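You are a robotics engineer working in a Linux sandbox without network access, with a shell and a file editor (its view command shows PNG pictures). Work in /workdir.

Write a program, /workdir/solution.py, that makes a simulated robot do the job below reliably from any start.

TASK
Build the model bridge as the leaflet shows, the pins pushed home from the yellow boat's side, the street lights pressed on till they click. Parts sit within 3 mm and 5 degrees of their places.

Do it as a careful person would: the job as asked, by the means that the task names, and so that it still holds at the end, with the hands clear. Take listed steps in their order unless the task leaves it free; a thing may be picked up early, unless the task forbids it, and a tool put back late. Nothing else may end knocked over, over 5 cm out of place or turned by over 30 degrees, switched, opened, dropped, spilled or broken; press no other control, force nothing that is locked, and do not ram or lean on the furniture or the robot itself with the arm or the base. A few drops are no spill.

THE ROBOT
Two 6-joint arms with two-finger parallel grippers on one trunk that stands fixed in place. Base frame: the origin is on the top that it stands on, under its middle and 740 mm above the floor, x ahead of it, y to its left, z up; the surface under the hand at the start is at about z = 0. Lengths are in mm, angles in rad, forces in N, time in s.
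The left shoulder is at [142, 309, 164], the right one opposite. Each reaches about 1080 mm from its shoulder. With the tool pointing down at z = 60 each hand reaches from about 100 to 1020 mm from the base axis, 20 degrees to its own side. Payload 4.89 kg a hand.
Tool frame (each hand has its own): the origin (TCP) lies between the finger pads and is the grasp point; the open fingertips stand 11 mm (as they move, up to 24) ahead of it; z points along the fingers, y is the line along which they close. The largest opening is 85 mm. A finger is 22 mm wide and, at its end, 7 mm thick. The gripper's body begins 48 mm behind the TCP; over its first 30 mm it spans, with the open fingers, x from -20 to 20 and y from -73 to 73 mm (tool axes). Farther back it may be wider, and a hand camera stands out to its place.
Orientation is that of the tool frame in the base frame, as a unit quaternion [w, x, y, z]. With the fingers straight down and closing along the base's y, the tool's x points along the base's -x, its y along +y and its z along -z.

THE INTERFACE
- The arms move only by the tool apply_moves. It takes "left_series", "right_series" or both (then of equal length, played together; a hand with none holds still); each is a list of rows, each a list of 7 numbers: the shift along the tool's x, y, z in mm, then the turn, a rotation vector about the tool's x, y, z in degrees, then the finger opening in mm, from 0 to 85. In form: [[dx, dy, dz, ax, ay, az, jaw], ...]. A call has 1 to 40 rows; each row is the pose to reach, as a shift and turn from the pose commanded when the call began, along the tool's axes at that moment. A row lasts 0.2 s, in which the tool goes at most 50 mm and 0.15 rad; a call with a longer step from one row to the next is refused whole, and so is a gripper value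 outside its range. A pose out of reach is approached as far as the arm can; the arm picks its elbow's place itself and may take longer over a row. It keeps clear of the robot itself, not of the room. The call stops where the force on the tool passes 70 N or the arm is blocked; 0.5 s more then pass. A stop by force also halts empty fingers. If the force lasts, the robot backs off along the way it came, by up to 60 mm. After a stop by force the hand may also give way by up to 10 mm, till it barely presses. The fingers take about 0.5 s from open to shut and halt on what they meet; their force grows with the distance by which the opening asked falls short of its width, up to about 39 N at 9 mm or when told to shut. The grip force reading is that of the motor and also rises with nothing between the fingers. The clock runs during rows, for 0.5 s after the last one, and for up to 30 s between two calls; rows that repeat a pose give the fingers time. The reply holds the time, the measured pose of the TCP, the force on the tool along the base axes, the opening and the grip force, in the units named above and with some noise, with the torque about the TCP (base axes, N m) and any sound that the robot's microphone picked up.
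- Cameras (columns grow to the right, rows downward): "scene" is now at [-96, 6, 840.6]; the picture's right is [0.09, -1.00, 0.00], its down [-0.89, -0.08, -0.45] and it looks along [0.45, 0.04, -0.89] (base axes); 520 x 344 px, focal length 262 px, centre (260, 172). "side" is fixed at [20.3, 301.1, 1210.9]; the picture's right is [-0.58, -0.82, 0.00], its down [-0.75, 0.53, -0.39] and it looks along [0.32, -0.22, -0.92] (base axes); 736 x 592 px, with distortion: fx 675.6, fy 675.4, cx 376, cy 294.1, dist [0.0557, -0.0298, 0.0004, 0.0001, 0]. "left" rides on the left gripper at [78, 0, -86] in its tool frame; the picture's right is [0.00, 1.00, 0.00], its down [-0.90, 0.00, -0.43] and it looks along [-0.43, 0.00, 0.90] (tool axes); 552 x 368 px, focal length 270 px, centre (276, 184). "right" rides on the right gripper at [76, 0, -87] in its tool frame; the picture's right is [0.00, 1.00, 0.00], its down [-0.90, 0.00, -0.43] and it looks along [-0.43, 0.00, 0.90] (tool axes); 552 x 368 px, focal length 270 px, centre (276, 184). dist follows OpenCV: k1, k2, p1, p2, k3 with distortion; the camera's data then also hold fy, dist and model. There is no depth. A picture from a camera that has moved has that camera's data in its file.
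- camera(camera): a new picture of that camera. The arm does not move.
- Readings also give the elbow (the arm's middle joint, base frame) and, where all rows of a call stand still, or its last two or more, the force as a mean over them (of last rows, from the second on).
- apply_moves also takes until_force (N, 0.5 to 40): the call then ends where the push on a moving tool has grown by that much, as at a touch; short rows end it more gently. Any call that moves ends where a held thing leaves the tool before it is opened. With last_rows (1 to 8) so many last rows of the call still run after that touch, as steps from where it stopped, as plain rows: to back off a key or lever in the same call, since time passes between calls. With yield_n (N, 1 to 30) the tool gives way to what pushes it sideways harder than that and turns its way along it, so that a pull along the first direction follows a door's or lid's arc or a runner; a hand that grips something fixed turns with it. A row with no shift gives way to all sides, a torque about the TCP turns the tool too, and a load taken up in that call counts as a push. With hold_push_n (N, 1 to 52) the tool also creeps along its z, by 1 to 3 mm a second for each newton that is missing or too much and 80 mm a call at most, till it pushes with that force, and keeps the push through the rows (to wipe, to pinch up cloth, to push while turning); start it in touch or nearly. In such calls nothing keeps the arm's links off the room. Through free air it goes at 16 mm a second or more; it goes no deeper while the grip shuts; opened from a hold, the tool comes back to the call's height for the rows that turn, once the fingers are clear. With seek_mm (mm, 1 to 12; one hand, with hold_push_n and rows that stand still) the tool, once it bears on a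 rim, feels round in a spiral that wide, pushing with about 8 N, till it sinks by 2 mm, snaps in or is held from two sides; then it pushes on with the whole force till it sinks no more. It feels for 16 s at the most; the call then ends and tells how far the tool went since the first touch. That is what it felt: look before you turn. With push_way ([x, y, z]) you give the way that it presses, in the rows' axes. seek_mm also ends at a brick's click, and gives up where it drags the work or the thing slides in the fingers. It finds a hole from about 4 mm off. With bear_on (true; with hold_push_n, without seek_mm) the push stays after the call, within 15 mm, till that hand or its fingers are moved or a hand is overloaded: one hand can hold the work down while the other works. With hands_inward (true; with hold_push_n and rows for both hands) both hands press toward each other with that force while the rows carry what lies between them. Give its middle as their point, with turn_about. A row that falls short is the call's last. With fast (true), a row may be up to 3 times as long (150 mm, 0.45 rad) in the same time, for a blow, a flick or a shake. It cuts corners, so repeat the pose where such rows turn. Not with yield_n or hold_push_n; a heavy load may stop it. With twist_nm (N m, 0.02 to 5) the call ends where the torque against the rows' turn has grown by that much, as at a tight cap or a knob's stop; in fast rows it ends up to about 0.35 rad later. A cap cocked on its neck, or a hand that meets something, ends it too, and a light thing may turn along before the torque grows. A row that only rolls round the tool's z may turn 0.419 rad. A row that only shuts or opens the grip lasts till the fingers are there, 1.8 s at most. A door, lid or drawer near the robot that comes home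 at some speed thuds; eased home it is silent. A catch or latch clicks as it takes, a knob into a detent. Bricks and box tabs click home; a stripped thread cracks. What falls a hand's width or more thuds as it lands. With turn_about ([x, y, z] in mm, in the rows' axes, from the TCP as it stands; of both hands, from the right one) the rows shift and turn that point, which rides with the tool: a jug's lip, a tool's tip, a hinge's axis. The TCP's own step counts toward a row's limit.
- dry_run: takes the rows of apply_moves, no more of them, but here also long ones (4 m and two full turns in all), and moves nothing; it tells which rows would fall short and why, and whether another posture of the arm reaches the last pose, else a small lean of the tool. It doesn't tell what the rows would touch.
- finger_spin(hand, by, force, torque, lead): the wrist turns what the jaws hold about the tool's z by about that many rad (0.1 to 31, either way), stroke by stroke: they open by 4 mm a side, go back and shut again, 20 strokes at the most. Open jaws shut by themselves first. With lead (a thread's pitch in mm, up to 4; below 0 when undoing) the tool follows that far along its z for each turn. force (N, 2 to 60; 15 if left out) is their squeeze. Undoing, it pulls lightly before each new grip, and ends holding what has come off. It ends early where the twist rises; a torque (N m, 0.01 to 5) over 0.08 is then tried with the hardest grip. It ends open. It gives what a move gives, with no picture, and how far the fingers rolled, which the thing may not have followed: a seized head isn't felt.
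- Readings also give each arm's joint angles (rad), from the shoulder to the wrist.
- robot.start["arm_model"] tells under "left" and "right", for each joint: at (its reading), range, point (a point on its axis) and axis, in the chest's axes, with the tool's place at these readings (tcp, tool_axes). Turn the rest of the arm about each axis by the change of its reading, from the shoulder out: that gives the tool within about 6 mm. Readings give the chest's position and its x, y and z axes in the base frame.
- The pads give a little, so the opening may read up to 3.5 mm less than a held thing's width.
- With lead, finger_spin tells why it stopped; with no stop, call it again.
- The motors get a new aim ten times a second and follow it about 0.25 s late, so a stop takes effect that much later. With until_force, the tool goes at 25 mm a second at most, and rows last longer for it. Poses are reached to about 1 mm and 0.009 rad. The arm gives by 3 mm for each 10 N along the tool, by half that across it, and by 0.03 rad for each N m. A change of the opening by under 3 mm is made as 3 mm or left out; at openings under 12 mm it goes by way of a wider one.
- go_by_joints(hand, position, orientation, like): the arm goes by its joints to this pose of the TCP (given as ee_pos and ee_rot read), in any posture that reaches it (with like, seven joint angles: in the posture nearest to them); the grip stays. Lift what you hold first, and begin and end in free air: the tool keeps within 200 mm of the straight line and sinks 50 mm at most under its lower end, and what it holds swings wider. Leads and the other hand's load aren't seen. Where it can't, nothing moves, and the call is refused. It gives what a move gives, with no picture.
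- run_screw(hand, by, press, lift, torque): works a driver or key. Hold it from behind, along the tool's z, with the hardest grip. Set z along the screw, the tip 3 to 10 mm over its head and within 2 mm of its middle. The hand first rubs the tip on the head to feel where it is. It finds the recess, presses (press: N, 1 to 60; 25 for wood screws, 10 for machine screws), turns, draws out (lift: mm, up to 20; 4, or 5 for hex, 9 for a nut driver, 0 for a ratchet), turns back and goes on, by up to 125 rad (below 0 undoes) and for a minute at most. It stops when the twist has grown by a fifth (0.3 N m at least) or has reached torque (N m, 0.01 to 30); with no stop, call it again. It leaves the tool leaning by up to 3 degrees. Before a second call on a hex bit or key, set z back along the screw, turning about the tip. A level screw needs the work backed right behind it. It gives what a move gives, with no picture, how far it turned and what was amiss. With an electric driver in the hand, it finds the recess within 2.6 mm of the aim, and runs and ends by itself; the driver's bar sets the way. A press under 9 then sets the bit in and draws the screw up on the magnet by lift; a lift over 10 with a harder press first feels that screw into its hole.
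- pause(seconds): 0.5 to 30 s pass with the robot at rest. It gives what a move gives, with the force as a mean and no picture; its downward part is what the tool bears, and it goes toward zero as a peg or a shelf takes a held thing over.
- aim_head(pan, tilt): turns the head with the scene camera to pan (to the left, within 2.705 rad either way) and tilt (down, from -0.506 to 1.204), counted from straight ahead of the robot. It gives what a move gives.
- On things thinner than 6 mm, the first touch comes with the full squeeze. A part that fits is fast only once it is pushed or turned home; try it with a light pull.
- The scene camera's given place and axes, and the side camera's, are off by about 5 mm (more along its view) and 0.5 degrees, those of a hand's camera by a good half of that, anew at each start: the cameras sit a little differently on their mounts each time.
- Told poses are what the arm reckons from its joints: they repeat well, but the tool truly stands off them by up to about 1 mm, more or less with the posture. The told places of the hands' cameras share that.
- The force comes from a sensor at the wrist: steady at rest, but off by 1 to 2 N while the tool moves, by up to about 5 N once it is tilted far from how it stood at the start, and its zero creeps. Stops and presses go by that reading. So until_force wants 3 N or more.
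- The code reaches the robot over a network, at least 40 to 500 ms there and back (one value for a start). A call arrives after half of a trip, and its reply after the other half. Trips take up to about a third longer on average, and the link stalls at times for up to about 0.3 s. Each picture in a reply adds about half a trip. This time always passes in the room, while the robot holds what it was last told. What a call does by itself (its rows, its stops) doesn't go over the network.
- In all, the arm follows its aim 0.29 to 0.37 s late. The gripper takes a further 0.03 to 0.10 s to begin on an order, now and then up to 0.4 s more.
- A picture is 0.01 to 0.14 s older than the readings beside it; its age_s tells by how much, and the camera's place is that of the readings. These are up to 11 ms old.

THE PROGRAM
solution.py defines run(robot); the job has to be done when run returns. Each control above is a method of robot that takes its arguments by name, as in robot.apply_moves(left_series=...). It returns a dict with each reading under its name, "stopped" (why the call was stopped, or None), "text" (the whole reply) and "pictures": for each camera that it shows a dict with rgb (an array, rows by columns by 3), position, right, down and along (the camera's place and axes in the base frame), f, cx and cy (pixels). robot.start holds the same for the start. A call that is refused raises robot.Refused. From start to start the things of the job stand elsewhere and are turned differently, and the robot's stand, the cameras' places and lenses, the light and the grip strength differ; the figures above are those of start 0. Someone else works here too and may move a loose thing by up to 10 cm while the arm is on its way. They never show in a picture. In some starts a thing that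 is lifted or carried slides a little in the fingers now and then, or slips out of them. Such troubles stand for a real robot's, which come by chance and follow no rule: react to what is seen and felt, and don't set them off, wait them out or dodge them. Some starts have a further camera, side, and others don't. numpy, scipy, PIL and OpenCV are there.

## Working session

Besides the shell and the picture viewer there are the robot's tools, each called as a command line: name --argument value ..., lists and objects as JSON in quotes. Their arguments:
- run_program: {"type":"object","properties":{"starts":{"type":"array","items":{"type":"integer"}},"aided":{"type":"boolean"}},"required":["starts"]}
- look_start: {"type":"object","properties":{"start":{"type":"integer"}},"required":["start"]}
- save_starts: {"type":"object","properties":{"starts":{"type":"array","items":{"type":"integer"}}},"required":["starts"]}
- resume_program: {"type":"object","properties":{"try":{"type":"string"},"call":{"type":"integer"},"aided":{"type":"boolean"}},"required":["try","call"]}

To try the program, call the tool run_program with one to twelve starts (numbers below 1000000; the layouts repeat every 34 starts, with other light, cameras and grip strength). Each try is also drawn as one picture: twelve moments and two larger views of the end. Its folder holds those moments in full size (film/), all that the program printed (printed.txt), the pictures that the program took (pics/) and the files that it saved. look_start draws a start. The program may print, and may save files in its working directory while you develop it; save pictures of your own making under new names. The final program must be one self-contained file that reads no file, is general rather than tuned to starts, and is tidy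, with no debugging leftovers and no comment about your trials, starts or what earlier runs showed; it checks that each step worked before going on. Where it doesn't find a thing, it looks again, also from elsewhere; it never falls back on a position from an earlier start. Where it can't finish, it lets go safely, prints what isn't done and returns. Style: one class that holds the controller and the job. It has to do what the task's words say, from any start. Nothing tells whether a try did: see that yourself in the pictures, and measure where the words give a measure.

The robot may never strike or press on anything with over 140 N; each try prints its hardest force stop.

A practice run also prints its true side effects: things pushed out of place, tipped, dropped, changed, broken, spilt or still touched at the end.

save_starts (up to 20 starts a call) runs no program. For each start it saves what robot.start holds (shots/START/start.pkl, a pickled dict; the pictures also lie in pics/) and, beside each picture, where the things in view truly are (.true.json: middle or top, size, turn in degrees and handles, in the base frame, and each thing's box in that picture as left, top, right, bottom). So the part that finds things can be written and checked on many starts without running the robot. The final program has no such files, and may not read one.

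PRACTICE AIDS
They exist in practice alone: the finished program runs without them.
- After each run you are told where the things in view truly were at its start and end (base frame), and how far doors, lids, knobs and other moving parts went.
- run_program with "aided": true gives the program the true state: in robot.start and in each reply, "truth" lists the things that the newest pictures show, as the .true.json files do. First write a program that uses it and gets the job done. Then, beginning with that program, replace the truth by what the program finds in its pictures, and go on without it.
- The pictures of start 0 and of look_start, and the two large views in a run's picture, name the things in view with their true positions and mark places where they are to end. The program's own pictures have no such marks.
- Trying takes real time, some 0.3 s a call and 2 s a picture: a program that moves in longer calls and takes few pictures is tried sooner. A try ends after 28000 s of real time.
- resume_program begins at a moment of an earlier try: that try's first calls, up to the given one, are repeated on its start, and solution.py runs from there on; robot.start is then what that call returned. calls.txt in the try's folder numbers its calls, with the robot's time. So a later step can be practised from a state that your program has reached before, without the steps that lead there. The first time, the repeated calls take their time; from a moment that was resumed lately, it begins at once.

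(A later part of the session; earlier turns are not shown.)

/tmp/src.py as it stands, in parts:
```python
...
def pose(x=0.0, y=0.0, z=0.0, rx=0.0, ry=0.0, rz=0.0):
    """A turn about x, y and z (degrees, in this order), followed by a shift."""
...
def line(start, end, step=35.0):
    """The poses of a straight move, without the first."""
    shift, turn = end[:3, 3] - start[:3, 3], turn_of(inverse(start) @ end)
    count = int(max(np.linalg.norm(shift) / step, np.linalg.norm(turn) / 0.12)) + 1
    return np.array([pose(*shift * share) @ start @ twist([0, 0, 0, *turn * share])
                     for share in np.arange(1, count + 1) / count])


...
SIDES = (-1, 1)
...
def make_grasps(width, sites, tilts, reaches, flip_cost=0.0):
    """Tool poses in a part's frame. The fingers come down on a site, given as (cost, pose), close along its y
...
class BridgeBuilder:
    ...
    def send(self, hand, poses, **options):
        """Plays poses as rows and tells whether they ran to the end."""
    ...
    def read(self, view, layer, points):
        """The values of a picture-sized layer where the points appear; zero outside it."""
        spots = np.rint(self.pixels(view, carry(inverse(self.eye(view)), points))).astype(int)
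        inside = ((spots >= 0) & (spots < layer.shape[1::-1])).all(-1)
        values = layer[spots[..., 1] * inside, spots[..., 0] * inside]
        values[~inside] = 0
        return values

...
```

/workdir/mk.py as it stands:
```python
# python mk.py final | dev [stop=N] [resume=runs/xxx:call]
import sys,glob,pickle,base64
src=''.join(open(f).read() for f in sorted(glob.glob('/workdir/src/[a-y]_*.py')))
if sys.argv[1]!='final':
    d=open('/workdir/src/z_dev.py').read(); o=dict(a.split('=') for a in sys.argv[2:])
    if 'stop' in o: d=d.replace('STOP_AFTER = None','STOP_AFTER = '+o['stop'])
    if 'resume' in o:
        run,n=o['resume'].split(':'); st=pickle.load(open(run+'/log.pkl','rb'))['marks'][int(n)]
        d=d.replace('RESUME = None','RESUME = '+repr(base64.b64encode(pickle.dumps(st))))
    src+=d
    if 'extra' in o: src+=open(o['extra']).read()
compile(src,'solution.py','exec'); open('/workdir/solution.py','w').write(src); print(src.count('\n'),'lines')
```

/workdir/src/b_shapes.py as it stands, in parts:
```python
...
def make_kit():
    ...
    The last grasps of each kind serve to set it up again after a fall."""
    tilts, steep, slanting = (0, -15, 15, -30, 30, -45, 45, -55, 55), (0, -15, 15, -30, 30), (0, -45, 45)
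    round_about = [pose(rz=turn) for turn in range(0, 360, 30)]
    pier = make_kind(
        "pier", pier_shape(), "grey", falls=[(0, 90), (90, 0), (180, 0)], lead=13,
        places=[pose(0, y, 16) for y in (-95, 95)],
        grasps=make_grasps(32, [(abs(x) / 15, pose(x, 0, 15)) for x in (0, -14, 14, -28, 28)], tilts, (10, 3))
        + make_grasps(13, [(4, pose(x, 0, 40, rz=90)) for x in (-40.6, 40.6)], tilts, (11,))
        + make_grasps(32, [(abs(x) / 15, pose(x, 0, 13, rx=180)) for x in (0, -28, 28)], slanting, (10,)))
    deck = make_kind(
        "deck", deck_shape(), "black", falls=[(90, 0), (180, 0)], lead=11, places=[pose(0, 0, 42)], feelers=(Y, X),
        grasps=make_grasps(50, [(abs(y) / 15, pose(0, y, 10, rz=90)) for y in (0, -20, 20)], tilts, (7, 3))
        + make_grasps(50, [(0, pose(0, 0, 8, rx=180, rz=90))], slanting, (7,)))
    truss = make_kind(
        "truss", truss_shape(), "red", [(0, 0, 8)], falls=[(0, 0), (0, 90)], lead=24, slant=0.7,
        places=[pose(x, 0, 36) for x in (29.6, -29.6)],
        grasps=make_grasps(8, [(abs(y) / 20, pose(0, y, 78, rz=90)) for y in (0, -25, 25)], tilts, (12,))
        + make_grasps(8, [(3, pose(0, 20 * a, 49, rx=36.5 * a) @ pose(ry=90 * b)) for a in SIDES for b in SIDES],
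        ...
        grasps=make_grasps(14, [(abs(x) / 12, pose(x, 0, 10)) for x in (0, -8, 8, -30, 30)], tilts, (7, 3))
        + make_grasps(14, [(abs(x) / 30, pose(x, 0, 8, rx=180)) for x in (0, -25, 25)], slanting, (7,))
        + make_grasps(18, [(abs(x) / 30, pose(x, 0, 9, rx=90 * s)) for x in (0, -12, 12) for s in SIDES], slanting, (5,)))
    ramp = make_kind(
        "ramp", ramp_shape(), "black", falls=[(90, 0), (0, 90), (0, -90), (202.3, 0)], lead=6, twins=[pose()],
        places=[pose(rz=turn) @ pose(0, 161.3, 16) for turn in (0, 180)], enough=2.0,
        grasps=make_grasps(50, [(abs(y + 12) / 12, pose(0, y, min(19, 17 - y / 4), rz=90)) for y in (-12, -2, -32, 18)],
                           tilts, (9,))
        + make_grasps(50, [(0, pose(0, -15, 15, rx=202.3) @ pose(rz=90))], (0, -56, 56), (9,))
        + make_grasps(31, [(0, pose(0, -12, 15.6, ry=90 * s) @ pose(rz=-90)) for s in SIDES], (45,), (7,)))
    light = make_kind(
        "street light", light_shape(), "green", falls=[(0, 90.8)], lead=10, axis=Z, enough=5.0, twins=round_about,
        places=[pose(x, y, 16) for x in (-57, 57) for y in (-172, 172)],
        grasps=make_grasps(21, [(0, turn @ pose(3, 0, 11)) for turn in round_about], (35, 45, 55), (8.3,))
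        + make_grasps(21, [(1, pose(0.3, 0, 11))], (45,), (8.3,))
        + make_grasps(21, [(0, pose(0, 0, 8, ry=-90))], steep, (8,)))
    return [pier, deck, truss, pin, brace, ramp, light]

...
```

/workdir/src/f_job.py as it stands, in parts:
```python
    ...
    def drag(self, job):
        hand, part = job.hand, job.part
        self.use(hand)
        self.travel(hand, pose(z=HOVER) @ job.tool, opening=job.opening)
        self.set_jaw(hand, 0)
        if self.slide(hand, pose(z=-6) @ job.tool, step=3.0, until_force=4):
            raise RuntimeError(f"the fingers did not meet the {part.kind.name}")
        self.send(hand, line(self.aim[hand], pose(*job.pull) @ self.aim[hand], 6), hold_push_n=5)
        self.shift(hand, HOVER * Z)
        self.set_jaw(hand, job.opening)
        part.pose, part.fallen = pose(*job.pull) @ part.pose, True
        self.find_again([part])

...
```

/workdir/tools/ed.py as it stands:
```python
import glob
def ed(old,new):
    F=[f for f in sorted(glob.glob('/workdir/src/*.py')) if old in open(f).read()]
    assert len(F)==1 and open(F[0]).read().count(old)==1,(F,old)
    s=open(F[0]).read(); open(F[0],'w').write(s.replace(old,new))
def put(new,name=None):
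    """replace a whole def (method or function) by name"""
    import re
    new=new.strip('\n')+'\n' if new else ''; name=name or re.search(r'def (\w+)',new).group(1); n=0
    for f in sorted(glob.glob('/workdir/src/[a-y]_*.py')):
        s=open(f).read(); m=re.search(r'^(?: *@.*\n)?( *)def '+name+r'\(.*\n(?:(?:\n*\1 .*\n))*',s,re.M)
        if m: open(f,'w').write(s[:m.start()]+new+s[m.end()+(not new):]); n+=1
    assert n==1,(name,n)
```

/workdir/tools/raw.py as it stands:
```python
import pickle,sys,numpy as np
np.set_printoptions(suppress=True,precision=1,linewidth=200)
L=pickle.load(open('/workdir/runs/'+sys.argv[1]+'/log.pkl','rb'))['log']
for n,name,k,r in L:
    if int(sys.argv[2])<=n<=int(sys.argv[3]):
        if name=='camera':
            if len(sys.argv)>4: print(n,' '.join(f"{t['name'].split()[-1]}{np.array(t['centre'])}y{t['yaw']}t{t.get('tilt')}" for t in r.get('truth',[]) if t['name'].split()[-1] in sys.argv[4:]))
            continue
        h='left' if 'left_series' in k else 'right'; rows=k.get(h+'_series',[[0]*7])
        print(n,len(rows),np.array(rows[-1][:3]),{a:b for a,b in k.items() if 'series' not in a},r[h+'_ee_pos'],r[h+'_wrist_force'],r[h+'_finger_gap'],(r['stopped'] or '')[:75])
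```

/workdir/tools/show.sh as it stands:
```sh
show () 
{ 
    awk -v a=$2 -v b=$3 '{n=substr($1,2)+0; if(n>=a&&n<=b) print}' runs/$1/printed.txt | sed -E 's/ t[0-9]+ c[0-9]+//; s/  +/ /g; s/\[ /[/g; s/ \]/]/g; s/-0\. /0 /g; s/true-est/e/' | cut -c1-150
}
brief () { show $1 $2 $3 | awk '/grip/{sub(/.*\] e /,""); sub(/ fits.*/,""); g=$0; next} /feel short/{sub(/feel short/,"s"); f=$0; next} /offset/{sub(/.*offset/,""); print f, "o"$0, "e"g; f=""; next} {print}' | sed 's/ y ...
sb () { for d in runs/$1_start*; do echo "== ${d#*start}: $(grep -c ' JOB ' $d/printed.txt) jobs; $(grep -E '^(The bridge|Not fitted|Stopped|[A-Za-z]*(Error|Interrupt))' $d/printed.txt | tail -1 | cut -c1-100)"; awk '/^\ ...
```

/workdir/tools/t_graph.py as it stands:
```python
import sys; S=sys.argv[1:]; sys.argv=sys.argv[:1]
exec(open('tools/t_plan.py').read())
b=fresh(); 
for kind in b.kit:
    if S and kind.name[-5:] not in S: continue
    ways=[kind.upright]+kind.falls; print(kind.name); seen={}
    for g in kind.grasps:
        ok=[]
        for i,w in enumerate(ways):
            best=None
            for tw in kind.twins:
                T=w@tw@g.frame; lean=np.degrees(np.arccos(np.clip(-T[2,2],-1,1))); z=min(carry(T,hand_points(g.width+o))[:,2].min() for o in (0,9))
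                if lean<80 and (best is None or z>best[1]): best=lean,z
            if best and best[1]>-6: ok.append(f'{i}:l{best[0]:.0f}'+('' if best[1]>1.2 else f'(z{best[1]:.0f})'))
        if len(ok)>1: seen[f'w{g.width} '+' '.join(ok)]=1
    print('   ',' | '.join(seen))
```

```bash
cd /workdir && export OMP_NUM_THREADS=1; cat > /tmp/e.py <<'E'
exec(open('tools/ed.py').read())
ed('''pose(0, -15, 15, rx=202.3) @ pose(rz=90))], (0, -56, 56), (9,))''','''pose(0, -22, 16, rx=-202.3) @ pose(rz=90))], (0, -56, 56), (9,))''')
ed('''pose(rz=-90)) for s in SIDES], (45,), (7,)))''','''pose(rz=-90)) for s in SIDES], (0, 45), (7,)))''')
ed('''for x in (0, -28, 28)], slanting, (10,)))''','''for x in (0, -28, 28)], slanting, (10,))
        + make_grasps(26, [(0, pose(19 * a, 0, 13, rx=90 * b)) for a in SIDES for b in SIDES], (0,), (5,)))''')
E
python /tmp/e.py; python tools/t_graph.py ramp
(timeout 560 python tools/t_drop.py "[42,19,54,131]" > /tmp/a.txt 2>&1 & timeout 560 python tools/t_drop.py "[103,138,33,68]" > /tmp/b.txt 2>&1; wait); cat /tmp/a.txt /tmp/b.txt
```

```text
ramp
    w50 0:l15 1:l75 | w50 0:l30 1:l60(z-4) | w50 0:l30 1:l60 | w50 0:l45 1:l45 | w50 0:l55 1:l35 | w50 1:l56(z-2) 4:l56 | w31 1:l45 2:l45 | w31 1:l45 3:l45
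42 pier w2  [608. 413.] dF 2s
19 ramp w2 plate [390. -56.] DddddF 18s
54 ramp w2  [501. -79.] dddF 18s
131 ramp w3  [456.  42.] ddddF 14s
103 ramp w4  [452.  61.] dddddddd LOOP 9s
138 ramp w4  [468. -84.] dddddddd LOOP 8s
33 ramp w4  [478.  19.] dddddddd LOOP 9s
68 ramp w4  [ 490. -192.] dddddddd LOOP 8s
```

```bash
cd /workdir && export OMP_NUM_THREADS=1; sed -i 's/pose(0, -22, 16, rx=-202.3)/pose(0, -14, 13, rx=-202.3)/' src/b_shapes.py; python tools/t_graph.py ramp
(timeout 560 python tools/t_drop.py "[103,138]" > /tmp/a.txt 2>&1 & timeout 560 python tools/t_drop.py "[33,68]" > /tmp/b.txt 2>&1; wait); cat /tmp/a.txt /tmp/b.txt; python mk.py dev resume=runs/016_start8:315 stop=5
```

```text
ramp
    w50 0:l15 1:l75 | w50 0:l30 1:l60(z-4) | w50 0:l30 1:l60 | w50 0:l45 1:l45 | w50 0:l55 1:l35 | w50 1:l56 4:l56 | w31 1:l45 2:l45 | w31 1:l45 3:l45
103 ramp w4  [452.  61.] ddF 8s
138 ramp w4  [468. -84.] dddddF 7s
33 ramp w4  [478.  19.] dF 6s
68 ramp w4  [ 490. -192.] ddddddF 12s
1828 lines
```

resume_program --try "016_start8" --call 315 --aided true

```text
start 8: the program ran to its end; ended at 1052 s after 126 calls; force stops 0; side effects: none; picture: runs/018_start8/film.png
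truly, at the start (base frame, mm): grey pier middle [229.0, 447.0, 24.0], turned -174.0 degrees; grey pier middle [147.0, 67.0, 24.0], turned 141.0 degrees; black road deck middle [511.0, 224.0, 9.0], turned -74.0 degrees; red truss middle [490.0, 485.0, 52.0], turned -93.0 degrees; red truss middle [442.0, 488.0, 52.0], turned -93.0 degrees; yellow-headed pin middle [527.0, -158.0, 7.0], turned -48.0 degrees; yellow-headed pin middle [206.0, -326.0, 7.0], turned 84.0 degrees; yellow-headed pin middle [512.0, -408.0, 7.0], turned -66.0 degrees; white cross brace middle [549.0, -245.0, 9.0], turned 99.0 degrees; white cross brace middle [182.0, -235.0, 9.0], turned 131.0 degrees; white cross brace middle [143.0, -76.0, 9.0], turned 48.0 degrees; black ramp middle [493.0, 40.0, 22.0], turned 48.0 degrees; black ramp middle [649.0, -158.0, 22.0], turned 173.0 degrees; green street light middle [177.0, 540.0, 44.0], turned 110.0 degrees; green street light middle [371.0, 487.0, 44.0], turned 119.0 degrees; green street light middle [372.0, -343.0, 44.0], turned 96.0 degrees
truly, at the end (base frame, mm): grey pier middle [316.0, 210.0, 40.0], turned 90.0 degrees; grey pier middle [316.0, 20.0, 40.0], turned 90.0 degrees; black road deck middle [316.0, 115.0, 51.0], turned -90.0 degrees; red truss middle [287.0, 115.0, 80.0], turned 90.0 degrees; red truss middle [346.0, 115.0, 80.0], turned 90.0 degrees; yellow-headed pin middle [310.0, 69.0, 51.0], turned -90.0 degrees; yellow-headed pin middle [310.0, 115.0, 51.0], turned -90.0 degrees; yellow-headed pin middle [308.0, 161.0, 51.0], turned -90.0 degrees; white cross brace middle [317.0, 47.0, 123.0], turned 90.0 degrees; white cross brace middle [316.0, 182.0, 123.0], turned -90.0 degrees; white cross brace middle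 [317.0, 114.0, 123.0], turned -90.0 degrees; black ramp middle [493.0, 40.0, 22.0], turned 48.0 degrees; black ramp middle [649.0, -158.0, 22.0], turned 173.0 degrees; green street light middle [177.0, 540.0, 44.0], turned 110.0 degrees; green street light middle [371.0, 487.0, 44.0], turned 119.0 degrees; green street light middle [372.0, -343.0, 44.0], turned 96.0 degrees
```

```bash
cd /workdir; source tools/show.sh; brief 018_start8 0 100 | grep -v "^ \(File\|~\|self\|try\|job\|if\)"
```

```text
[0] JOB drag brace [216.7 -9.9 38.1][-180. 0. -135.] [-21.2 21.2 0.]
[7] FIND AGAIN [('brace', array([204.9, 11.1, 7.]))]
[15] search brace 0.81 [219.6 -2.6 7.][90. 0 -94.4]
solution.py:1673: UserWarning: Gimbal lock detected. Setting third angle to zero since it is not possible to uniquely determine all angles.
[16] JOB brace left from [219.6 -2.6 7.][90. 0 -94.4] to table[496.4 212.4 45.][45. -90. 0.] grasp [32. 20. 9.][-90. 0 135.] room 5.0
[35] picked True moved [-0.5 0. 0.5][0. 0.1 0.] e [-0.1 -0.7 -0.] y-1.7 t90 gap 17.9
[44] JOB brace left from [496.2 212. 45.][45. -90. 0.] to place[0. 0. 114.][0. 0. 180.] grasp [14.8 0. 26.][180. 55. 0.] room 6.0
[54] picked True moved [0. 1. -1.1][-0.6 0 -0.] e [-0.8 -0.1 0.] y29.5 t90 gap 14.1
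[42] s -0.0 F [-0.8 0.8 1.4] o [0.6 1.1 21.8] e[-0.5 -0.4 -0.9] y-0.5 t0
[61] s 0.8 F [-1.1 1.5 2.6] o [1.7 -0.7 1.1] e[-1.1 0.1 -1.1] y-0.1 t1
[65] sits True brace [-0.3 0.7 0.][0 0 0.] 0.77 e [0.3 -0.4 0.] y-0.0 t0
[66] JOB brace right from [549.3 -244.7 0.][0. 0. -171.] to place[0. -68. 114.][0. 0. 180.] grasp [0 0. 27.4][180. 0. 0.] room 10.0
[83] picked True moved [0.4 0.4 0.][0. 0. -0.] e [0 0.2 0.] y0.0 t0 gap 14.1
 o [1.6 1.3 20.2] e[-0.4 0.3 -0.2] y0.1 t0
[90] s 0.8 F [-0.6 -0.2 1.] o [0.4 0.2 0.6] e[-0.6 -0.4 -0.7] y-0.2 t0
[94] sits True brace [-0.9 -0.2 0.][0. 0. 0.1] 0.96 e [0 -0.4 0.] y-0.1 t0
[95] JOB brace left from [183. -234.4 0.][0. 0. 40.8] to place[0. 68. 114.][0. 0. 180.] grasp [0 0. 27.4][180. 0. 0.] room 10.0
Traceback (most recent call last):
KeyboardInterrupt
 
```

```bash
cd /workdir && python tools/raw.py 018_start8 1 7
```

```text
1 1 [0. 0. 0.] {} [195.8, -2.1, 229.5] [-0.3, -0.3, 0.5] 85.1 
2 9 [-20.9  -7.8 146.4] {} [216.2, -10.0, 83.1] [-1.0, -0.5, 0.5] 20.3 
3 3 [0. 0. 0.] {} [216.2, -10.1, 83.2] [-0.9, -0.7, 0.3] 0.0 
4 18 [-0.5 -0.2 51.1] {'until_force': 4} [217.1, -9.5, 37.8] [-0.4, -0.3, 1.0] 0.0 stopped in row 18 (right hand): the force on the tool changed by as much as
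5 6 [-0. 30.  0.] {'hold_push_n': 5} [195.6, 10.8, 37.9] [0.4, -2.6, 4.8] 0.0 
6 2 [  0.   0. -45.] {} [195.3, 11.4, 82.1] [-0.5, -0.4, 0.1] 0.0 
7 3 [0. 0. 0.] {} [195.2, 11.4, 82.2] [-0.4, -0.4, 0.0] 20.0 
```

```bash
cd /workdir && cat > /tmp/e.py <<'E'
exec(open('tools/ed.py').read())
ed('''        self.send(hand, line(self.aim[hand], pose(*job.pull) @ self.aim[hand], 6), hold_push_n=5)
''','''        start = self.aim[hand]
        self.send(hand, [start] * 6 + [*line(start, pose(*job.pull) @ start, 4)], hold_push_n=6)
''')
E
python /tmp/e.py; python mk.py dev
```

```text
1829 lines
```

run_program --starts '[0,4,6,7,9,10,11,12,13,15,16,18]' --aided true

```text
start 0: the program ran to its end; ended at 1225 s after 603 calls; force stops 0; side effects: none; picture: runs/019_start0/film.png
truly, at the start (base frame, mm): grey pier middle [172.0, 295.0, 24.0], turned -173.0 degrees; grey pier middle [357.0, 526.0, 24.0], turned -116.0 degrees; black road deck middle [453.0, 53.0, 9.0], turned -94.0 degrees; red truss middle [495.0, 338.0, 52.0], turned -92.0 degrees; red truss middle [447.0, 340.0, 52.0], turned -92.0 degrees; yellow-headed pin middle [157.0, -111.0, 7.0], turned 54.0 degrees; yellow-headed pin middle [404.0, -292.0, 7.0], turned -163.0 degrees; yellow-headed pin middle [329.0, -449.0, 7.0], turned -136.0 degrees; white cross brace middle [135.0, -220.0, 9.0], turned -120.0 degrees; white cross brace middle [496.0, -334.0, 9.0], turned 12.0 degrees; white cross brace middle [619.0, -453.0, 9.0], turned 155.0 degrees; black ramp middle [450.0, -166.0, 22.0], turned -105.0 degrees; black ramp middle [625.0, -274.0, 22.0], turned -10.0 degrees; green street light middle [357.0, 345.0, 44.0], turned 75.0 degrees; green street light middle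 [294.0, 319.0, 44.0], turned 50.0 degrees; green street light middle [448.0, -461.0, 44.0], turned 72.0 degrees
truly, at the end (base frame, mm): grey pier middle [315.0, -80.0, 40.0], turned 90.0 degrees; grey pier middle [315.0, 110.0, 40.0], turned -90.0 degrees; black road deck middle [315.0, 15.0, 51.0], turned -90.0 degrees; red truss middle [285.0, 15.0, 80.0], turned 90.0 degrees; red truss middle [345.0, 15.0, 80.0], turned 90.0 degrees; yellow-headed pin middle [308.0, -31.0, 51.0], turned -90.0 degrees; yellow-headed pin middle [308.0, 15.0, 51.0], turned -90.0 degrees; yellow-headed pin middle [308.0, 61.0, 51.0], turned -90.0 degrees; white cross brace middle [315.0, 15.0, 123.0], turned -89.0 degrees; white cross brace middle [316.0, -53.0, 123.0], turned 90.0 degrees; white cross brace middle [315.0, 82.0, 123.0], turned 90.0 degrees; black ramp middle [316.0, -147.0, 38.0], turned -90.0 degrees; black ramp middle [315.0, 176.0, 38.0], turned 90.0 degrees; green street light middle [372.0, 187.0, 60.0], turned -175.0 degrees; green street light middle [258.0, 187.0, 60.0], turned 152.0 degrees; green street light middle [258.0, -157.0, 60.0], turned -7.0 degrees

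start 4: the program ran to its end; ended at 1235 s after 680 calls; force stops 0; side effects: none; picture: runs/019_start4/film.png
truly, at the start (base frame, mm): grey pier middle [395.0, 404.0, 24.0], turned -8.0 degrees; grey pier middle [172.0, 574.0, 24.0], turned 2.0 degrees; black road deck middle [462.0, 158.0, 9.0], turned -93.0 degrees; red truss middle [511.0, 477.0, 52.0], turned -97.0 degrees; red truss middle [463.0, 483.0, 52.0], turned -97.0 degrees; yellow-headed pin middle [332.0, -336.0, 7.0], turned 76.0 degrees; yellow-headed pin middle [103.0, 9.0, 7.0], turned 47.0 degrees; yellow-headed pin middle [554.0, -383.0, 7.0], turned 137.0 degrees; white cross brace middle [206.0, -199.0, 9.0], turned -125.0 degrees; white cross brace middle [506.0, -174.0, 9.0], turned -8.0 degrees; white cross brace middle [455.0, -411.0, 9.0], turned -2.0 degrees; black ramp middle [451.0, -106.0, 22.0], turned -92.0 degrees; black ramp middle [539.0, 113.0, 22.0], turned 97.0 degrees; green street light middle [396.0, 567.0, 44.0], turned 99.0 degrees; green street light middle [248.0, 406.0, 44.0], turned 75.0 degrees; green street light middle [439.0, -250.0, 44.0], turned 55.0 degrees
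truly, at the end (base frame, mm): grey pier middle [317.0, 209.0, 40.0], turned 90.0 degrees; grey pier middle [319.0, 20.0, 40.0], turned -89.0 degrees; black road deck middle [318.0, 114.0, 51.0], turned -90.0 degrees; red truss middle [288.0, 114.0, 80.0], turned 90.0 degrees; red truss middle [348.0, 115.0, 80.0], turned 90.0 degrees; yellow-headed pin middle [310.0, 160.0, 51.0], turned -90.0 degrees; yellow-headed pin middle [311.0, 68.0, 51.0], turned -90.0 degrees; yellow-headed pin middle [311.0, 114.0, 51.0], turned -89.0 degrees; white cross brace middle [318.0, 47.0, 123.0], turned -90.0 degrees; white cross brace middle [318.0, 114.0, 123.0], turned -90.0 degrees; white cross brace middle [317.0, 182.0, 123.0], turned 90.0 degrees; black ramp middle [318.0, -47.0, 38.0], turned -90.0 degrees; black ramp middle [316.0, 275.0, 38.0], turned 90.0 degrees; green street light middle [373.0, 287.0, 60.0], turned -151.0 degrees; green street light middle [259.0, 286.0, 60.0], turned 174.0 degrees; green street light middle [262.0, -58.0, 60.0], turned -32.0 degrees

start 6: the program ran to its end; ended at 1350 s after 641 calls; force stops 0; side effects: none; picture: runs/019_start6/film.png
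truly, at the start (base frame, mm): grey pier middle [115.0, 259.0, 24.0], turned -144.0 degrees; grey pier middle [249.0, 447.0, 24.0], turned 178.0 degrees; black road deck middle [456.0, 153.0, 9.0], turned -86.0 degrees; red truss middle [474.0, 443.0, 52.0], turned -92.0 degrees; red truss middle [426.0, 445.0, 52.0], turned -92.0 degrees; yellow-headed pin middle [90.0, -100.0, 7.0], turned 71.0 degrees; yellow-headed pin middle [436.0, -242.0, 7.0], turned 157.0 degrees; yellow-headed pin middle [128.0, -193.0, 7.0], turned 151.0 degrees; white cross brace middle [535.0, 13.0, 9.0], turned 152.0 degrees; white cross brace middle [669.0, -284.0, 9.0], turned -36.0 degrees; white cross brace middle [551.0, -248.0, 9.0], turned -133.0 degrees; black ramp middle [438.0, -40.0, 22.0], turned -97.0 degrees; black ramp middle [511.0, -114.0, 22.0], turned 90.0 degrees; green street light middle [161.0, 499.0, 44.0], turned 112.0 degrees; green street light middle [337.0, 575.0, 44.0], turned 67.0 degrees; green street light middle [342.0, -359.0, 44.0], turned 108.0 degrees
truly, at the end (base frame, mm): grey pier middle [316.0, 19.0, 40.0], turned 90.0 degrees; grey pier middle [315.0, 209.0, 40.0], turned 90.0 degrees; black road deck middle [316.0, 114.0, 51.0], turned -90.0 degrees; red truss middle [286.0, 114.0, 80.0], turned 90.0 degrees; red truss middle [345.0, 114.0, 80.0], turned 90.0 degrees; yellow-headed pin middle [308.0, 68.0, 51.0], turned -90.0 degrees; yellow-headed pin middle [306.0, 160.0, 51.0], turned -90.0 degrees; yellow-headed pin middle [308.0, 114.0, 51.0], turned -90.0 degrees; white cross brace middle [315.0, 114.0, 123.0], turned -90.0 degrees; white cross brace middle [315.0, 182.0, 123.0], turned -90.0 degrees; white cross brace middle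 [316.0, 46.0, 123.0], turned -90.0 degrees; black ramp middle [315.0, 275.0, 38.0], turned 90.0 degrees; black ramp middle [315.0, -47.0, 38.0], turned -90.0 degrees; green street light middle [258.0, 287.0, 60.0], turned 141.0 degrees; green street light middle [372.0, 287.0, 60.0], turned 169.0 degrees; green street light middle [258.0, -57.0, 60.0], turned 15.0 degrees

start 7: the program ran to its end; ended at 1211 s after 620 calls; force stops 0; side effects: none; picture: runs/019_start7/film.png
truly, at the start (base frame, mm): grey pier middle [641.0, 441.0, 24.0], turned 22.0 degrees; grey pier middle [186.0, 454.0, 24.0], turned -164.0 degrees; black road deck middle [444.0, 144.0, 9.0], turned -92.0 degrees; red truss middle [500.0, 486.0, 52.0], turned -100.0 degrees; red truss middle [453.0, 495.0, 52.0], turned -100.0 degrees; yellow-headed pin middle [526.0, -77.0, 7.0], turned -151.0 degrees; yellow-headed pin middle [450.0, -248.0, 7.0], turned -175.0 degrees; yellow-headed pin middle [150.0, -290.0, 7.0], turned 49.0 degrees; white cross brace middle [518.0, 148.0, 9.0], turned 167.0 degrees; white cross brace middle [169.0, -173.0, 9.0], turned -138.0 degrees; white cross brace middle [387.0, -239.0, 9.0], turned -165.0 degrees; black ramp middle [436.0, -78.0, 22.0], turned -96.0 degrees; black ramp middle [605.0, -219.0, 22.0], turned 60.0 degrees; green street light middle [296.0, 544.0, 44.0], turned 104.0 degrees; green street light middle [252.0, 430.0, 44.0], turned 97.0 degrees; green street light middle [372.0, -330.0, 44.0], turned 86.0 degrees
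truly, at the end (base frame, mm): grey pier middle [315.0, 209.0, 40.0], turned 90.0 degrees; grey pier middle [316.0, 19.0, 40.0], turned 90.0 degrees; black road deck middle [316.0, 114.0, 51.0], turned -90.0 degrees; red truss middle [286.0, 114.0, 80.0], turned 90.0 degrees; red truss middle [345.0, 114.0, 80.0], turned 90.0 degrees; yellow-headed pin middle [308.0, 160.0, 51.0], turned -90.0 degrees; yellow-headed pin middle [308.0, 68.0, 51.0], turned -90.0 degrees; yellow-headed pin middle [308.0, 114.0, 51.0], turned -90.0 degrees; white cross brace middle [316.0, 114.0, 123.0], turned -90.0 degrees; white cross brace middle [316.0, 46.0, 123.0], turned -90.0 degrees; white cross brace middle [315.0, 182.0, 123.0], turned -90.0 degrees; black ramp middle [315.0, 276.0, 38.0], turned 90.0 degrees; black ramp middle [315.0, -47.0, 38.0], turned -90.0 degrees; green street light middle [373.0, 287.0, 60.0], turned -125.0 degrees; green street light middle [259.0, 287.0, 60.0], turned -173.0 degrees; green street light middle [258.0, -57.0, 60.0], turned -7.0 degrees

start 9: the program ran to its end; ended at 1168 s after 578 calls; force stops 0; side effects: none; picture: runs/019_start9/film.png
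truly, at the start (base frame, mm): grey pier middle [295.0, 360.0, 24.0], turned 100.0 degrees; grey pier middle [422.0, 464.0, 24.0], turned 160.0 degrees; black road deck middle [473.0, 111.0, 9.0], turned -77.0 degrees; red truss middle [550.0, 368.0, 52.0], turned -89.0 degrees; red truss middle [502.0, 368.0, 52.0], turned -89.0 degrees; yellow-headed pin middle [149.0, -87.0, 7.0], turned 153.0 degrees; yellow-headed pin middle [485.0, -458.0, 7.0], turned 30.0 degrees; yellow-headed pin middle [177.0, -345.0, 7.0], turned 67.0 degrees; white cross brace middle [163.0, -199.0, 9.0], turned 151.0 degrees; white cross brace middle [614.0, -266.0, 9.0], turned -10.0 degrees; white cross brace middle [667.0, -343.0, 9.0], turned 170.0 degrees; black ramp middle [452.0, -191.0, 22.0], turned -99.0 degrees; black ramp middle [535.0, -155.0, 22.0], turned -87.0 degrees; green street light middle [421.0, 303.0, 44.0], turned 94.0 degrees; green street light middle [441.0, 384.0, 44.0], turned 127.0 degrees; green street light middle [405.0, -296.0, 44.0], turned 101.0 degrees
truly, at the end (base frame, mm): grey pier middle [316.0, -80.0, 40.0], turned 90.0 degrees; grey pier middle [315.0, 109.0, 40.0], turned 90.0 degrees; black road deck middle [316.0, 14.0, 51.0], turned -90.0 degrees; red truss middle [286.0, 15.0, 80.0], turned 90.0 degrees; red truss middle [345.0, 15.0, 80.0], turned 90.0 degrees; yellow-headed pin middle [308.0, -31.0, 51.0], turned -90.0 degrees; yellow-headed pin middle [308.0, 15.0, 51.0], turned -90.0 degrees; yellow-headed pin middle [308.0, 60.0, 51.0], turned -90.0 degrees; white cross brace middle [316.0, -53.0, 123.0], turned -90.0 degrees; white cross brace middle [315.0, 15.0, 123.0], turned -90.0 degrees; white cross brace middle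 [316.0, 82.0, 123.0], turned 90.0 degrees; black ramp middle [315.0, -147.0, 38.0], turned -90.0 degrees; black ramp middle [315.0, 176.0, 38.0], turned 90.0 degrees; green street light middle [372.0, 187.0, 60.0], turned -139.0 degrees; green street light middle [258.0, 187.0, 60.0], turned -146.0 degrees; green street light middle [372.0, -157.0, 60.0], turned -34.0 degrees

start 10: the program ran to its end; ended at 1055 s after 547 calls; force stops 0; side effects: none; picture: runs/019_start10/film.png
truly, at the start (base frame, mm): grey pier middle [587.0, 289.0, 24.0], turned -94.0 degrees; grey pier middle [284.0, 296.0, 24.0], turned 64.0 degrees; black road deck middle [474.0, 92.0, 9.0], turned -87.0 degrees; red truss middle [498.0, 352.0, 52.0], turned -87.0 degrees; red truss middle [450.0, 349.0, 52.0], turned -87.0 degrees; yellow-headed pin middle [85.0, -119.0, 7.0], turned 65.0 degrees; yellow-headed pin middle [225.0, -432.0, 7.0], turned 92.0 degrees; yellow-headed pin middle [547.0, -283.0, 7.0], turned -46.0 degrees; white cross brace middle [481.0, -363.0, 9.0], turned 95.0 degrees; white cross brace middle [441.0, -314.0, 9.0], turned -101.0 degrees; white cross brace middle [338.0, -470.0, 9.0], turned 156.0 degrees; black ramp middle [449.0, -105.0, 22.0], turned -82.0 degrees; black ramp middle [540.0, -159.0, 22.0], turned -85.0 degrees; green street light middle [206.0, 466.0, 44.0], turned 107.0 degrees; green street light middle [262.0, 417.0, 44.0], turned 55.0 degrees; green street light middle [401.0, -372.0, 44.0], turned 62.0 degrees
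truly, at the end (base frame, mm): grey pier middle [315.0, -80.0, 40.0], turned -90.0 degrees; grey pier middle [315.0, 109.0, 40.0], turned 90.0 degrees; black road deck middle [315.0, 14.0, 51.0], turned -90.0 degrees; red truss middle [285.0, 15.0, 80.0], turned 90.0 degrees; red truss middle [345.0, 14.0, 80.0], turned 90.0 degrees; yellow-headed pin middle [307.0, -32.0, 51.0], turned -90.0 degrees; yellow-headed pin middle [307.0, 61.0, 51.0], turned -90.0 degrees; yellow-headed pin middle [307.0, 15.0, 51.0], turned -90.0 degrees; white cross brace middle [315.0, 82.0, 123.0], turned 90.0 degrees; white cross brace middle [315.0, 15.0, 123.0], turned -90.0 degrees; white cross brace middle [315.0, -53.0, 123.0], turned -90.0 degrees; black ramp middle [315.0, -147.0, 38.0], turned -90.0 degrees; black ramp middle [315.0, 175.0, 38.0], turned 90.0 degrees; green street light middle [372.0, 187.0, 60.0], turned -146.0 degrees; green street light middle [258.0, 187.0, 60.0], turned 128.0 degrees; green street light middle [372.0, -157.0, 60.0], turned -38.0 degrees

start 11: the program ran to its end; ended at 1434 s after 819 calls; force stops 0; side effects: none; picture: runs/019_start11/film.png
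truly, at the start (base frame, mm): grey pier middle [217.0, 426.0, 24.0], turned 83.0 degrees; grey pier middle [204.0, 515.0, 24.0], turned -27.0 degrees; black road deck middle [504.0, 153.0, 9.0], turned -84.0 degrees; red truss middle [530.0, 471.0, 52.0], turned -103.0 degrees; red truss middle [484.0, 482.0, 52.0], turned -103.0 degrees; yellow-headed pin middle [463.0, -342.0, 7.0], turned -107.0 degrees; yellow-headed pin middle [455.0, -70.0, 7.0], turned 160.0 degrees; yellow-headed pin middle [316.0, -280.0, 13.0], turned -90.0 degrees; white cross brace middle [433.0, -164.0, 9.0], turned -69.0 degrees; white cross brace middle [257.0, -383.0, 9.0], turned -62.0 degrees; white cross brace middle [79.0, -132.0, 9.0], turned 148.0 degrees; black ramp middle [591.0, -187.0, 22.0], turned -78.0 degrees; black ramp middle [529.0, -30.0, 22.0], turned -80.0 degrees; green street light middle [370.0, 568.0, 44.0], turned 84.0 degrees; green street light middle [346.0, 419.0, 44.0], turned 74.0 degrees; green street light middle [389.0, -282.0, 44.0], turned 91.0 degrees
truly, at the end (base frame, mm): grey pier middle [317.0, 19.0, 40.0], turned -89.0 degrees; grey pier middle [314.0, 209.0, 40.0], turned 91.0 degrees; black road deck middle [316.0, 114.0, 51.0], turned -89.0 degrees; red truss middle [286.0, 114.0, 80.0], turned 91.0 degrees; red truss middle [345.0, 114.0, 80.0], turned -89.0 degrees; yellow-headed pin middle [308.0, 114.0, 51.0], turned -89.0 degrees; yellow-headed pin middle [309.0, 68.0, 51.0], turned -89.0 degrees; yellow-headed pin middle [307.0, 160.0, 51.0], turned -89.0 degrees; white cross brace middle [317.0, 46.0, 123.0], turned -89.0 degrees; white cross brace middle [314.0, 182.0, 123.0], turned -89.0 degrees; white cross brace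 middle [316.0, 114.0, 123.0], turned -89.0 degrees; black ramp middle [313.0, 275.0, 38.0], turned 91.0 degrees; black ramp middle [318.0, -47.0, 38.0], turned -89.0 degrees; green street light middle [255.0, 285.0, 60.0], turned 141.0 degrees; green street light middle [369.0, 287.0, 60.0], turned -171.0 degrees; green street light middle [261.0, -59.0, 60.0], turned -15.0 degrees

start 12: the program ran to its end; ended at 1230 s after 584 calls; force stops 0; side effects: none; picture: runs/019_start12/film.png
truly, at the start (base frame, mm): grey pier middle [233.0, 357.0, 24.0], turned -113.0 degrees; grey pier middle [182.0, 510.0, 24.0], turned -144.0 degrees; black road deck middle [459.0, 79.0, 9.0], turned -84.0 degrees; red truss middle [533.0, 425.0, 52.0], turned -91.0 degrees; red truss middle [485.0, 425.0, 52.0], turned -91.0 degrees; yellow-headed pin middle [577.0, -375.0, 7.0], turned 81.0 degrees; yellow-headed pin middle [221.0, -254.0, 7.0], turned -93.0 degrees; yellow-headed pin middle [467.0, -452.0, 7.0], turned -151.0 degrees; white cross brace middle [645.0, -267.0, 9.0], turned 23.0 degrees; white cross brace middle [574.0, -206.0, 9.0], turned -178.0 degrees; white cross brace middle [181.0, -83.0, 9.0], turned -150.0 degrees; black ramp middle [482.0, -109.0, 22.0], turned 17.0 degrees; black ramp middle [454.0, -246.0, 22.0], turned -63.0 degrees; green street light middle [403.0, 380.0, 44.0], turned 64.0 degrees; green street light middle [279.0, 460.0, 44.0], turned 99.0 degrees; green street light middle [375.0, -285.0, 44.0], turned 92.0 degrees
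truly, at the end (base frame, mm): grey pier middle [315.0, 160.0, 40.0], turned 90.0 degrees; grey pier middle [316.0, -30.0, 40.0], turned 90.0 degrees; black road deck middle [316.0, 65.0, 51.0], turned -90.0 degrees; red truss middle [285.0, 65.0, 80.0], turned 90.0 degrees; red truss middle [345.0, 65.0, 80.0], turned 90.0 degrees; yellow-headed pin middle [308.0, 65.0, 51.0], turned -90.0 degrees; yellow-headed pin middle [308.0, 111.0, 51.0], turned -90.0 degrees; yellow-headed pin middle [308.0, 19.0, 51.0], turned -90.0 degrees; white cross brace middle [315.0, 133.0, 123.0], turned 90.0 degrees; white cross brace middle [315.0, 65.0, 123.0], turned 90.0 degrees; white cross brace middle [316.0, -3.0, 123.0], turned -90.0 degrees; black ramp middle [316.0, -96.0, 38.0], turned -90.0 degrees; black ramp middle [315.0, 227.0, 38.0], turned 90.0 degrees; green street light middle [372.0, 237.0, 60.0], turned 177.0 degrees; green street light middle [258.0, 237.0, 60.0], turned -173.0 degrees; green street light middle [259.0, -107.0, 60.0], turned 78.0 degrees

start 13: the program ran to its end; ended at 1244 s after 628 calls; force stops 0; side effects: none; picture: runs/019_start13/film.png
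truly, at the start (base frame, mm): grey pier middle [186.0, 368.0, 24.0], turned -14.0 degrees; grey pier middle [397.0, 393.0, 24.0], turned -172.0 degrees; black road deck middle [474.0, -76.0, 9.0], turned -92.0 degrees; red truss middle [497.0, 233.0, 52.0], turned -89.0 degrees; red truss middle [449.0, 232.0, 52.0], turned -89.0 degrees; yellow-headed pin middle [177.0, -514.0, 7.0], turned -93.0 degrees; yellow-headed pin middle [127.0, -282.0, 7.0], turned 143.0 degrees; yellow-headed pin middle [626.0, -322.0, 7.0], turned -26.0 degrees; white cross brace middle [409.0, -599.0, 9.0], turned 12.0 degrees; white cross brace middle [438.0, -410.0, 9.0], turned -94.0 degrees; white cross brace middle [498.0, -458.0, 9.0], turned -76.0 degrees; black ramp middle [499.0, -289.0, 22.0], turned -122.0 degrees; black ramp middle [619.0, -481.0, 22.0], turned 26.0 degrees; green street light middle [285.0, 315.0, 44.0], turned 116.0 degrees; green street light middle [239.0, 244.0, 44.0], turned 71.0 degrees; green street light middle [398.0, -506.0, 44.0], turned 84.0 degrees
truly, at the end (base frame, mm): grey pier middle [316.0, -179.0, 40.0], turned -90.0 degrees; grey pier middle [317.0, 11.0, 40.0], turned 90.0 degrees; black road deck middle [317.0, -84.0, 51.0], turned -90.0 degrees; red truss middle [347.0, -84.0, 80.0], turned -90.0 degrees; red truss middle [287.0, -84.0, 80.0], turned -90.0 degrees; yellow-headed pin middle [309.0, -38.0, 51.0], turned -90.0 degrees; yellow-headed pin middle [309.0, -130.0, 51.0], turned -90.0 degrees; yellow-headed pin middle [309.0, -84.0, 51.0], turned -90.0 degrees; white cross brace middle [317.0, -16.0, 123.0], turned 90.0 degrees; white cross brace middle [317.0, -152.0, 123.0], turned -90.0 degrees; white cross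 brace middle [317.0, -84.0, 123.0], turned -90.0 degrees; black ramp middle [316.0, -245.0, 38.0], turned -90.0 degrees; black ramp middle [317.0, 77.0, 38.0], turned 90.0 degrees; green street light middle [375.0, 87.0, 60.0], turned -140.0 degrees; green street light middle [261.0, 88.0, 60.0], turned 173.0 degrees; green street light middle [259.0, -256.0, 60.0], turned 33.0 degrees

start 15: the program ran to its end; ended at 794 s after 336 calls; force stops 0; side effects: none; picture: runs/019_start15/film.png
truly, at the start (base frame, mm): grey pier middle [111.0, 173.0, 24.0], turned -34.0 degrees; grey pier middle [371.0, 509.0, 24.0], turned 97.0 degrees; black road deck middle [472.0, 42.0, 9.0], turned -92.0 degrees; red truss middle [510.0, 344.0, 52.0], turned -96.0 degrees; red truss middle [463.0, 349.0, 52.0], turned -96.0 degrees; yellow-headed pin middle [530.0, -356.0, 7.0], turned 76.0 degrees; yellow-headed pin middle [183.0, -386.0, 7.0], turned -156.0 degrees; yellow-headed pin middle [581.0, -466.0, 7.0], turned 176.0 degrees; white cross brace middle [653.0, -290.0, 9.0], turned -38.0 degrees; white cross brace middle [162.0, -57.0, 9.0], turned -6.0 degrees; white cross brace middle [411.0, -299.0, 9.0], turned -53.0 degrees; black ramp middle [451.0, -146.0, 22.0], turned -90.0 degrees; black ramp middle [539.0, -141.0, 22.0], turned -87.0 degrees; green street light middle [354.0, 357.0, 44.0], turned 61.0 degrees; green street light middle [278.0, 399.0, 44.0], turned 114.0 degrees; green street light middle [290.0, -420.0, 44.0], turned 125.0 degrees
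truly, at the end (base frame, mm): grey pier middle [315.0, 110.0, 40.0], turned 90.0 degrees; grey pier middle [316.0, -80.0, 40.0], turned 90.0 degrees; black road deck middle [316.0, 15.0, 51.0], turned -90.0 degrees; red truss middle [287.0, 15.0, 80.0], turned 90.0 degrees; red truss middle [345.0, 15.0, 80.0], turned 90.0 degrees; yellow-headed pin middle [309.0, 15.0, 51.0], turned -90.0 degrees; yellow-headed pin middle [183.0, -386.0, 7.0], turned -156.0 degrees; yellow-headed pin middle [309.0, -32.0, 51.0], turned -90.0 degrees; white cross brace middle [653.0, -290.0, 9.0], turned -38.0 degrees; white cross brace middle [162.0, -57.0, 9.0], turned -6.0 degrees; white cross brace middle [411.0, -299.0, 9.0], turned -53.0 degrees; black ramp middle [451.0, -146.0, 22.0], turned -90.0 degrees; black ramp middle [539.0, -141.0, 22.0], turned -87.0 degrees; green street light middle [354.0, 357.0, 44.0], turned 61.0 degrees; green street light middle [278.0, 399.0, 44.0], turned 114.0 degrees; green street light middle [290.0, -420.0, 44.0], turned 125.0 degrees

start 16: the program ran to its end; ended at 1278 s after 614 calls; force stops 0; side effects: none; picture: runs/019_start16/film.png
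truly, at the start (base frame, mm): grey pier middle [296.0, 251.0, 24.0], turned 76.0 degrees; grey pier middle [409.0, 495.0, 24.0], turned 45.0 degrees; black road deck middle [500.0, 61.0, 9.0], turned 70.0 degrees; red truss middle [524.0, 329.0, 52.0], turned -91.0 degrees; red truss middle [476.0, 329.0, 52.0], turned -91.0 degrees; yellow-headed pin middle [457.0, -163.0, 7.0], turned -27.0 degrees; yellow-headed pin middle [79.0, -223.0, 7.0], turned -167.0 degrees; yellow-headed pin middle [647.0, -393.0, 7.0], turned -3.0 degrees; white cross brace middle [387.0, -548.0, 9.0], turned -173.0 degrees; white cross brace middle [438.0, -394.0, 9.0], turned 64.0 degrees; white cross brace middle [223.0, -443.0, 9.0], turned 53.0 degrees; black ramp middle [582.0, -342.0, 22.0], turned -78.0 degrees; black ramp middle [528.0, -163.0, 22.0], turned -91.0 degrees; green street light middle [196.0, 376.0, 44.0], turned 105.0 degrees; green street light middle [259.0, 413.0, 44.0], turned 120.0 degrees; green street light middle [345.0, -513.0, 44.0], turned 61.0 degrees
truly, at the end (base frame, mm): grey pier middle [316.0, 60.0, 40.0], turned 90.0 degrees; grey pier middle [316.0, -130.0, 40.0], turned 90.0 degrees; black road deck middle [316.0, -35.0, 51.0], turned 90.0 degrees; red truss middle [286.0, -35.0, 80.0], turned 90.0 degrees; red truss middle [346.0, -35.0, 80.0], turned 90.0 degrees; yellow-headed pin middle [308.0, -81.0, 51.0], turned -90.0 degrees; yellow-headed pin middle [309.0, 10.0, 51.0], turned -90.0 degrees; yellow-headed pin middle [309.0, -35.0, 51.0], turned -90.0 degrees; white cross brace middle [316.0, -35.0, 123.0], turned -90.0 degrees; white cross brace middle [316.0, -103.0, 123.0], turned 90.0 degrees; white cross brace middle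 [316.0, 32.0, 123.0], turned -90.0 degrees; black ramp middle [316.0, 126.0, 38.0], turned 90.0 degrees; black ramp middle [315.0, -196.0, 38.0], turned -90.0 degrees; green street light middle [259.0, 137.0, 60.0], turned -167.0 degrees; green street light middle [373.0, 137.0, 60.0], turned -137.0 degrees; green street light middle [372.0, -207.0, 60.0], turned 44.0 degrees

start 18: the program ran to its end; ended at 1075 s after 560 calls; force stops 0; side effects: none; picture: runs/019_start18/film.png
truly, at the start (base frame, mm): grey pier middle [339.0, 415.0, 24.0], turned 153.0 degrees; grey pier middle [387.0, 627.0, 24.0], turned 69.0 degrees; black road deck middle [475.0, 153.0, 9.0], turned -74.0 degrees; red truss middle [499.0, 455.0, 52.0], turned -74.0 degrees; red truss middle [453.0, 442.0, 52.0], turned -74.0 degrees; yellow-headed pin middle [261.0, -424.0, 7.0], turned 91.0 degrees; yellow-headed pin middle [304.0, -223.0, 13.0], turned -59.0 degrees; yellow-headed pin middle [106.0, -113.0, 7.0], turned 160.0 degrees; white cross brace middle [534.0, -164.0, 9.0], turned 74.0 degrees; white cross brace middle [421.0, -418.0, 9.0], turned -154.0 degrees; white cross brace middle [453.0, -173.0, 9.0], turned 12.0 degrees; black ramp middle [597.0, -255.0, 22.0], turned -118.0 degrees; black ramp middle [508.0, -67.0, 22.0], turned 163.0 degrees; green street light middle [221.0, 496.0, 44.0], turned 55.0 degrees; green street light middle [381.0, 524.0, 44.0], turned 58.0 degrees; green street light middle [394.0, -240.0, 44.0], turned 100.0 degrees
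truly, at the end (base frame, mm): grey pier middle [316.0, 210.0, 40.0], turned 90.0 degrees; grey pier middle [316.0, 20.0, 40.0], turned 90.0 degrees; black road deck middle [316.0, 115.0, 51.0], turned -90.0 degrees; red truss middle [286.0, 116.0, 80.0], turned 90.0 degrees; red truss middle [346.0, 116.0, 80.0], turned 90.0 degrees; yellow-headed pin middle [308.0, 70.0, 51.0], turned -90.0 degrees; yellow-headed pin middle [308.0, 116.0, 51.0], turned -90.0 degrees; yellow-headed pin middle [308.0, 161.0, 51.0], turned -90.0 degrees; white cross brace middle [316.0, 183.0, 123.0], turned 90.0 degrees; white cross brace middle [316.0, 48.0, 123.0], turned -90.0 degrees; white cross brace middle [316.0, 116.0, 123.0], turned -90.0 degrees; black ramp middle [316.0, 276.0, 38.0], turned 90.0 degrees; black ramp middle [315.0, -46.0, 38.0], turned -90.0 degrees; green street light middle [259.0, 287.0, 60.0], turned 118.0 degrees; green street light middle [373.0, 287.0, 60.0], turned -12.0 degrees; green street light middle [372.0, -57.0, 60.0], turned 5.0 degrees
```

```bash
cd /workdir; source tools/show.sh; sb 019; brief 019_start15 225 340 | cut -c1-140 | head -70
```

```text
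== 0: 18 jobs; The bridge is built.
   [69 moved
== 10: 17 jobs; The bridge is built.
== 11: 18 jobs; The bridge is built.
   [314 the truss did not go in.
== 12: 17 jobs; The bridge is built.
== 13: 18 jobs; The bridge is built.
== 15: 9 jobs; KeyboardInterrupt
   [287 no pin was found that can be fitted.
   [336 no pin was found that can be fitted.
== 16: 18 jobs; The bridge is built.
   [69 moved
== 18: 17 jobs; The bridge is built.
== 4: 20 jobs; The bridge is built.
   212 the pin slipped out of the fingers.
   371 the brace slipped out of the fingers.
   [395 moved
== 6: 19 jobs; The bridge is built.
   84 the pier slipped out of the fingers.
   [284 the pin slid in the fingers.
== 7: 17 jobs; The bridge is built.
== 9: 17 jobs; The bridge is built.
 o [-86. -1.6 0.5] e[0.1 0.5 0.5] y-0.6 t3
[229] s -1.0 F [-0.8 -1.5 -0.7] o [-57.7 0.4 -0.6] e[0 -0.6 0.5] y-0.0 t3
[233] s -0.9 F [-0.8 -0.9 -1.] o [-0.1 -1.3 0.5] e[0 -0.6 0.5] y-0.0 t3
[236] home went 1.4 F 3.2
[239] sits True pin [0.8 -0.5 0.][0. -0.1 -0.1] 0.77 e [1.4 -0.4 0.] y-0.1 t0
[240] JOB None
[287] search pin 0.67 [171.9 -362.4 8.9][0 4.1 -67.6]
[288] JOB None
[336] search pin 0.65 [171.9 -362.1 8.9][0. 4.1 -65.7]
[336] END
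```

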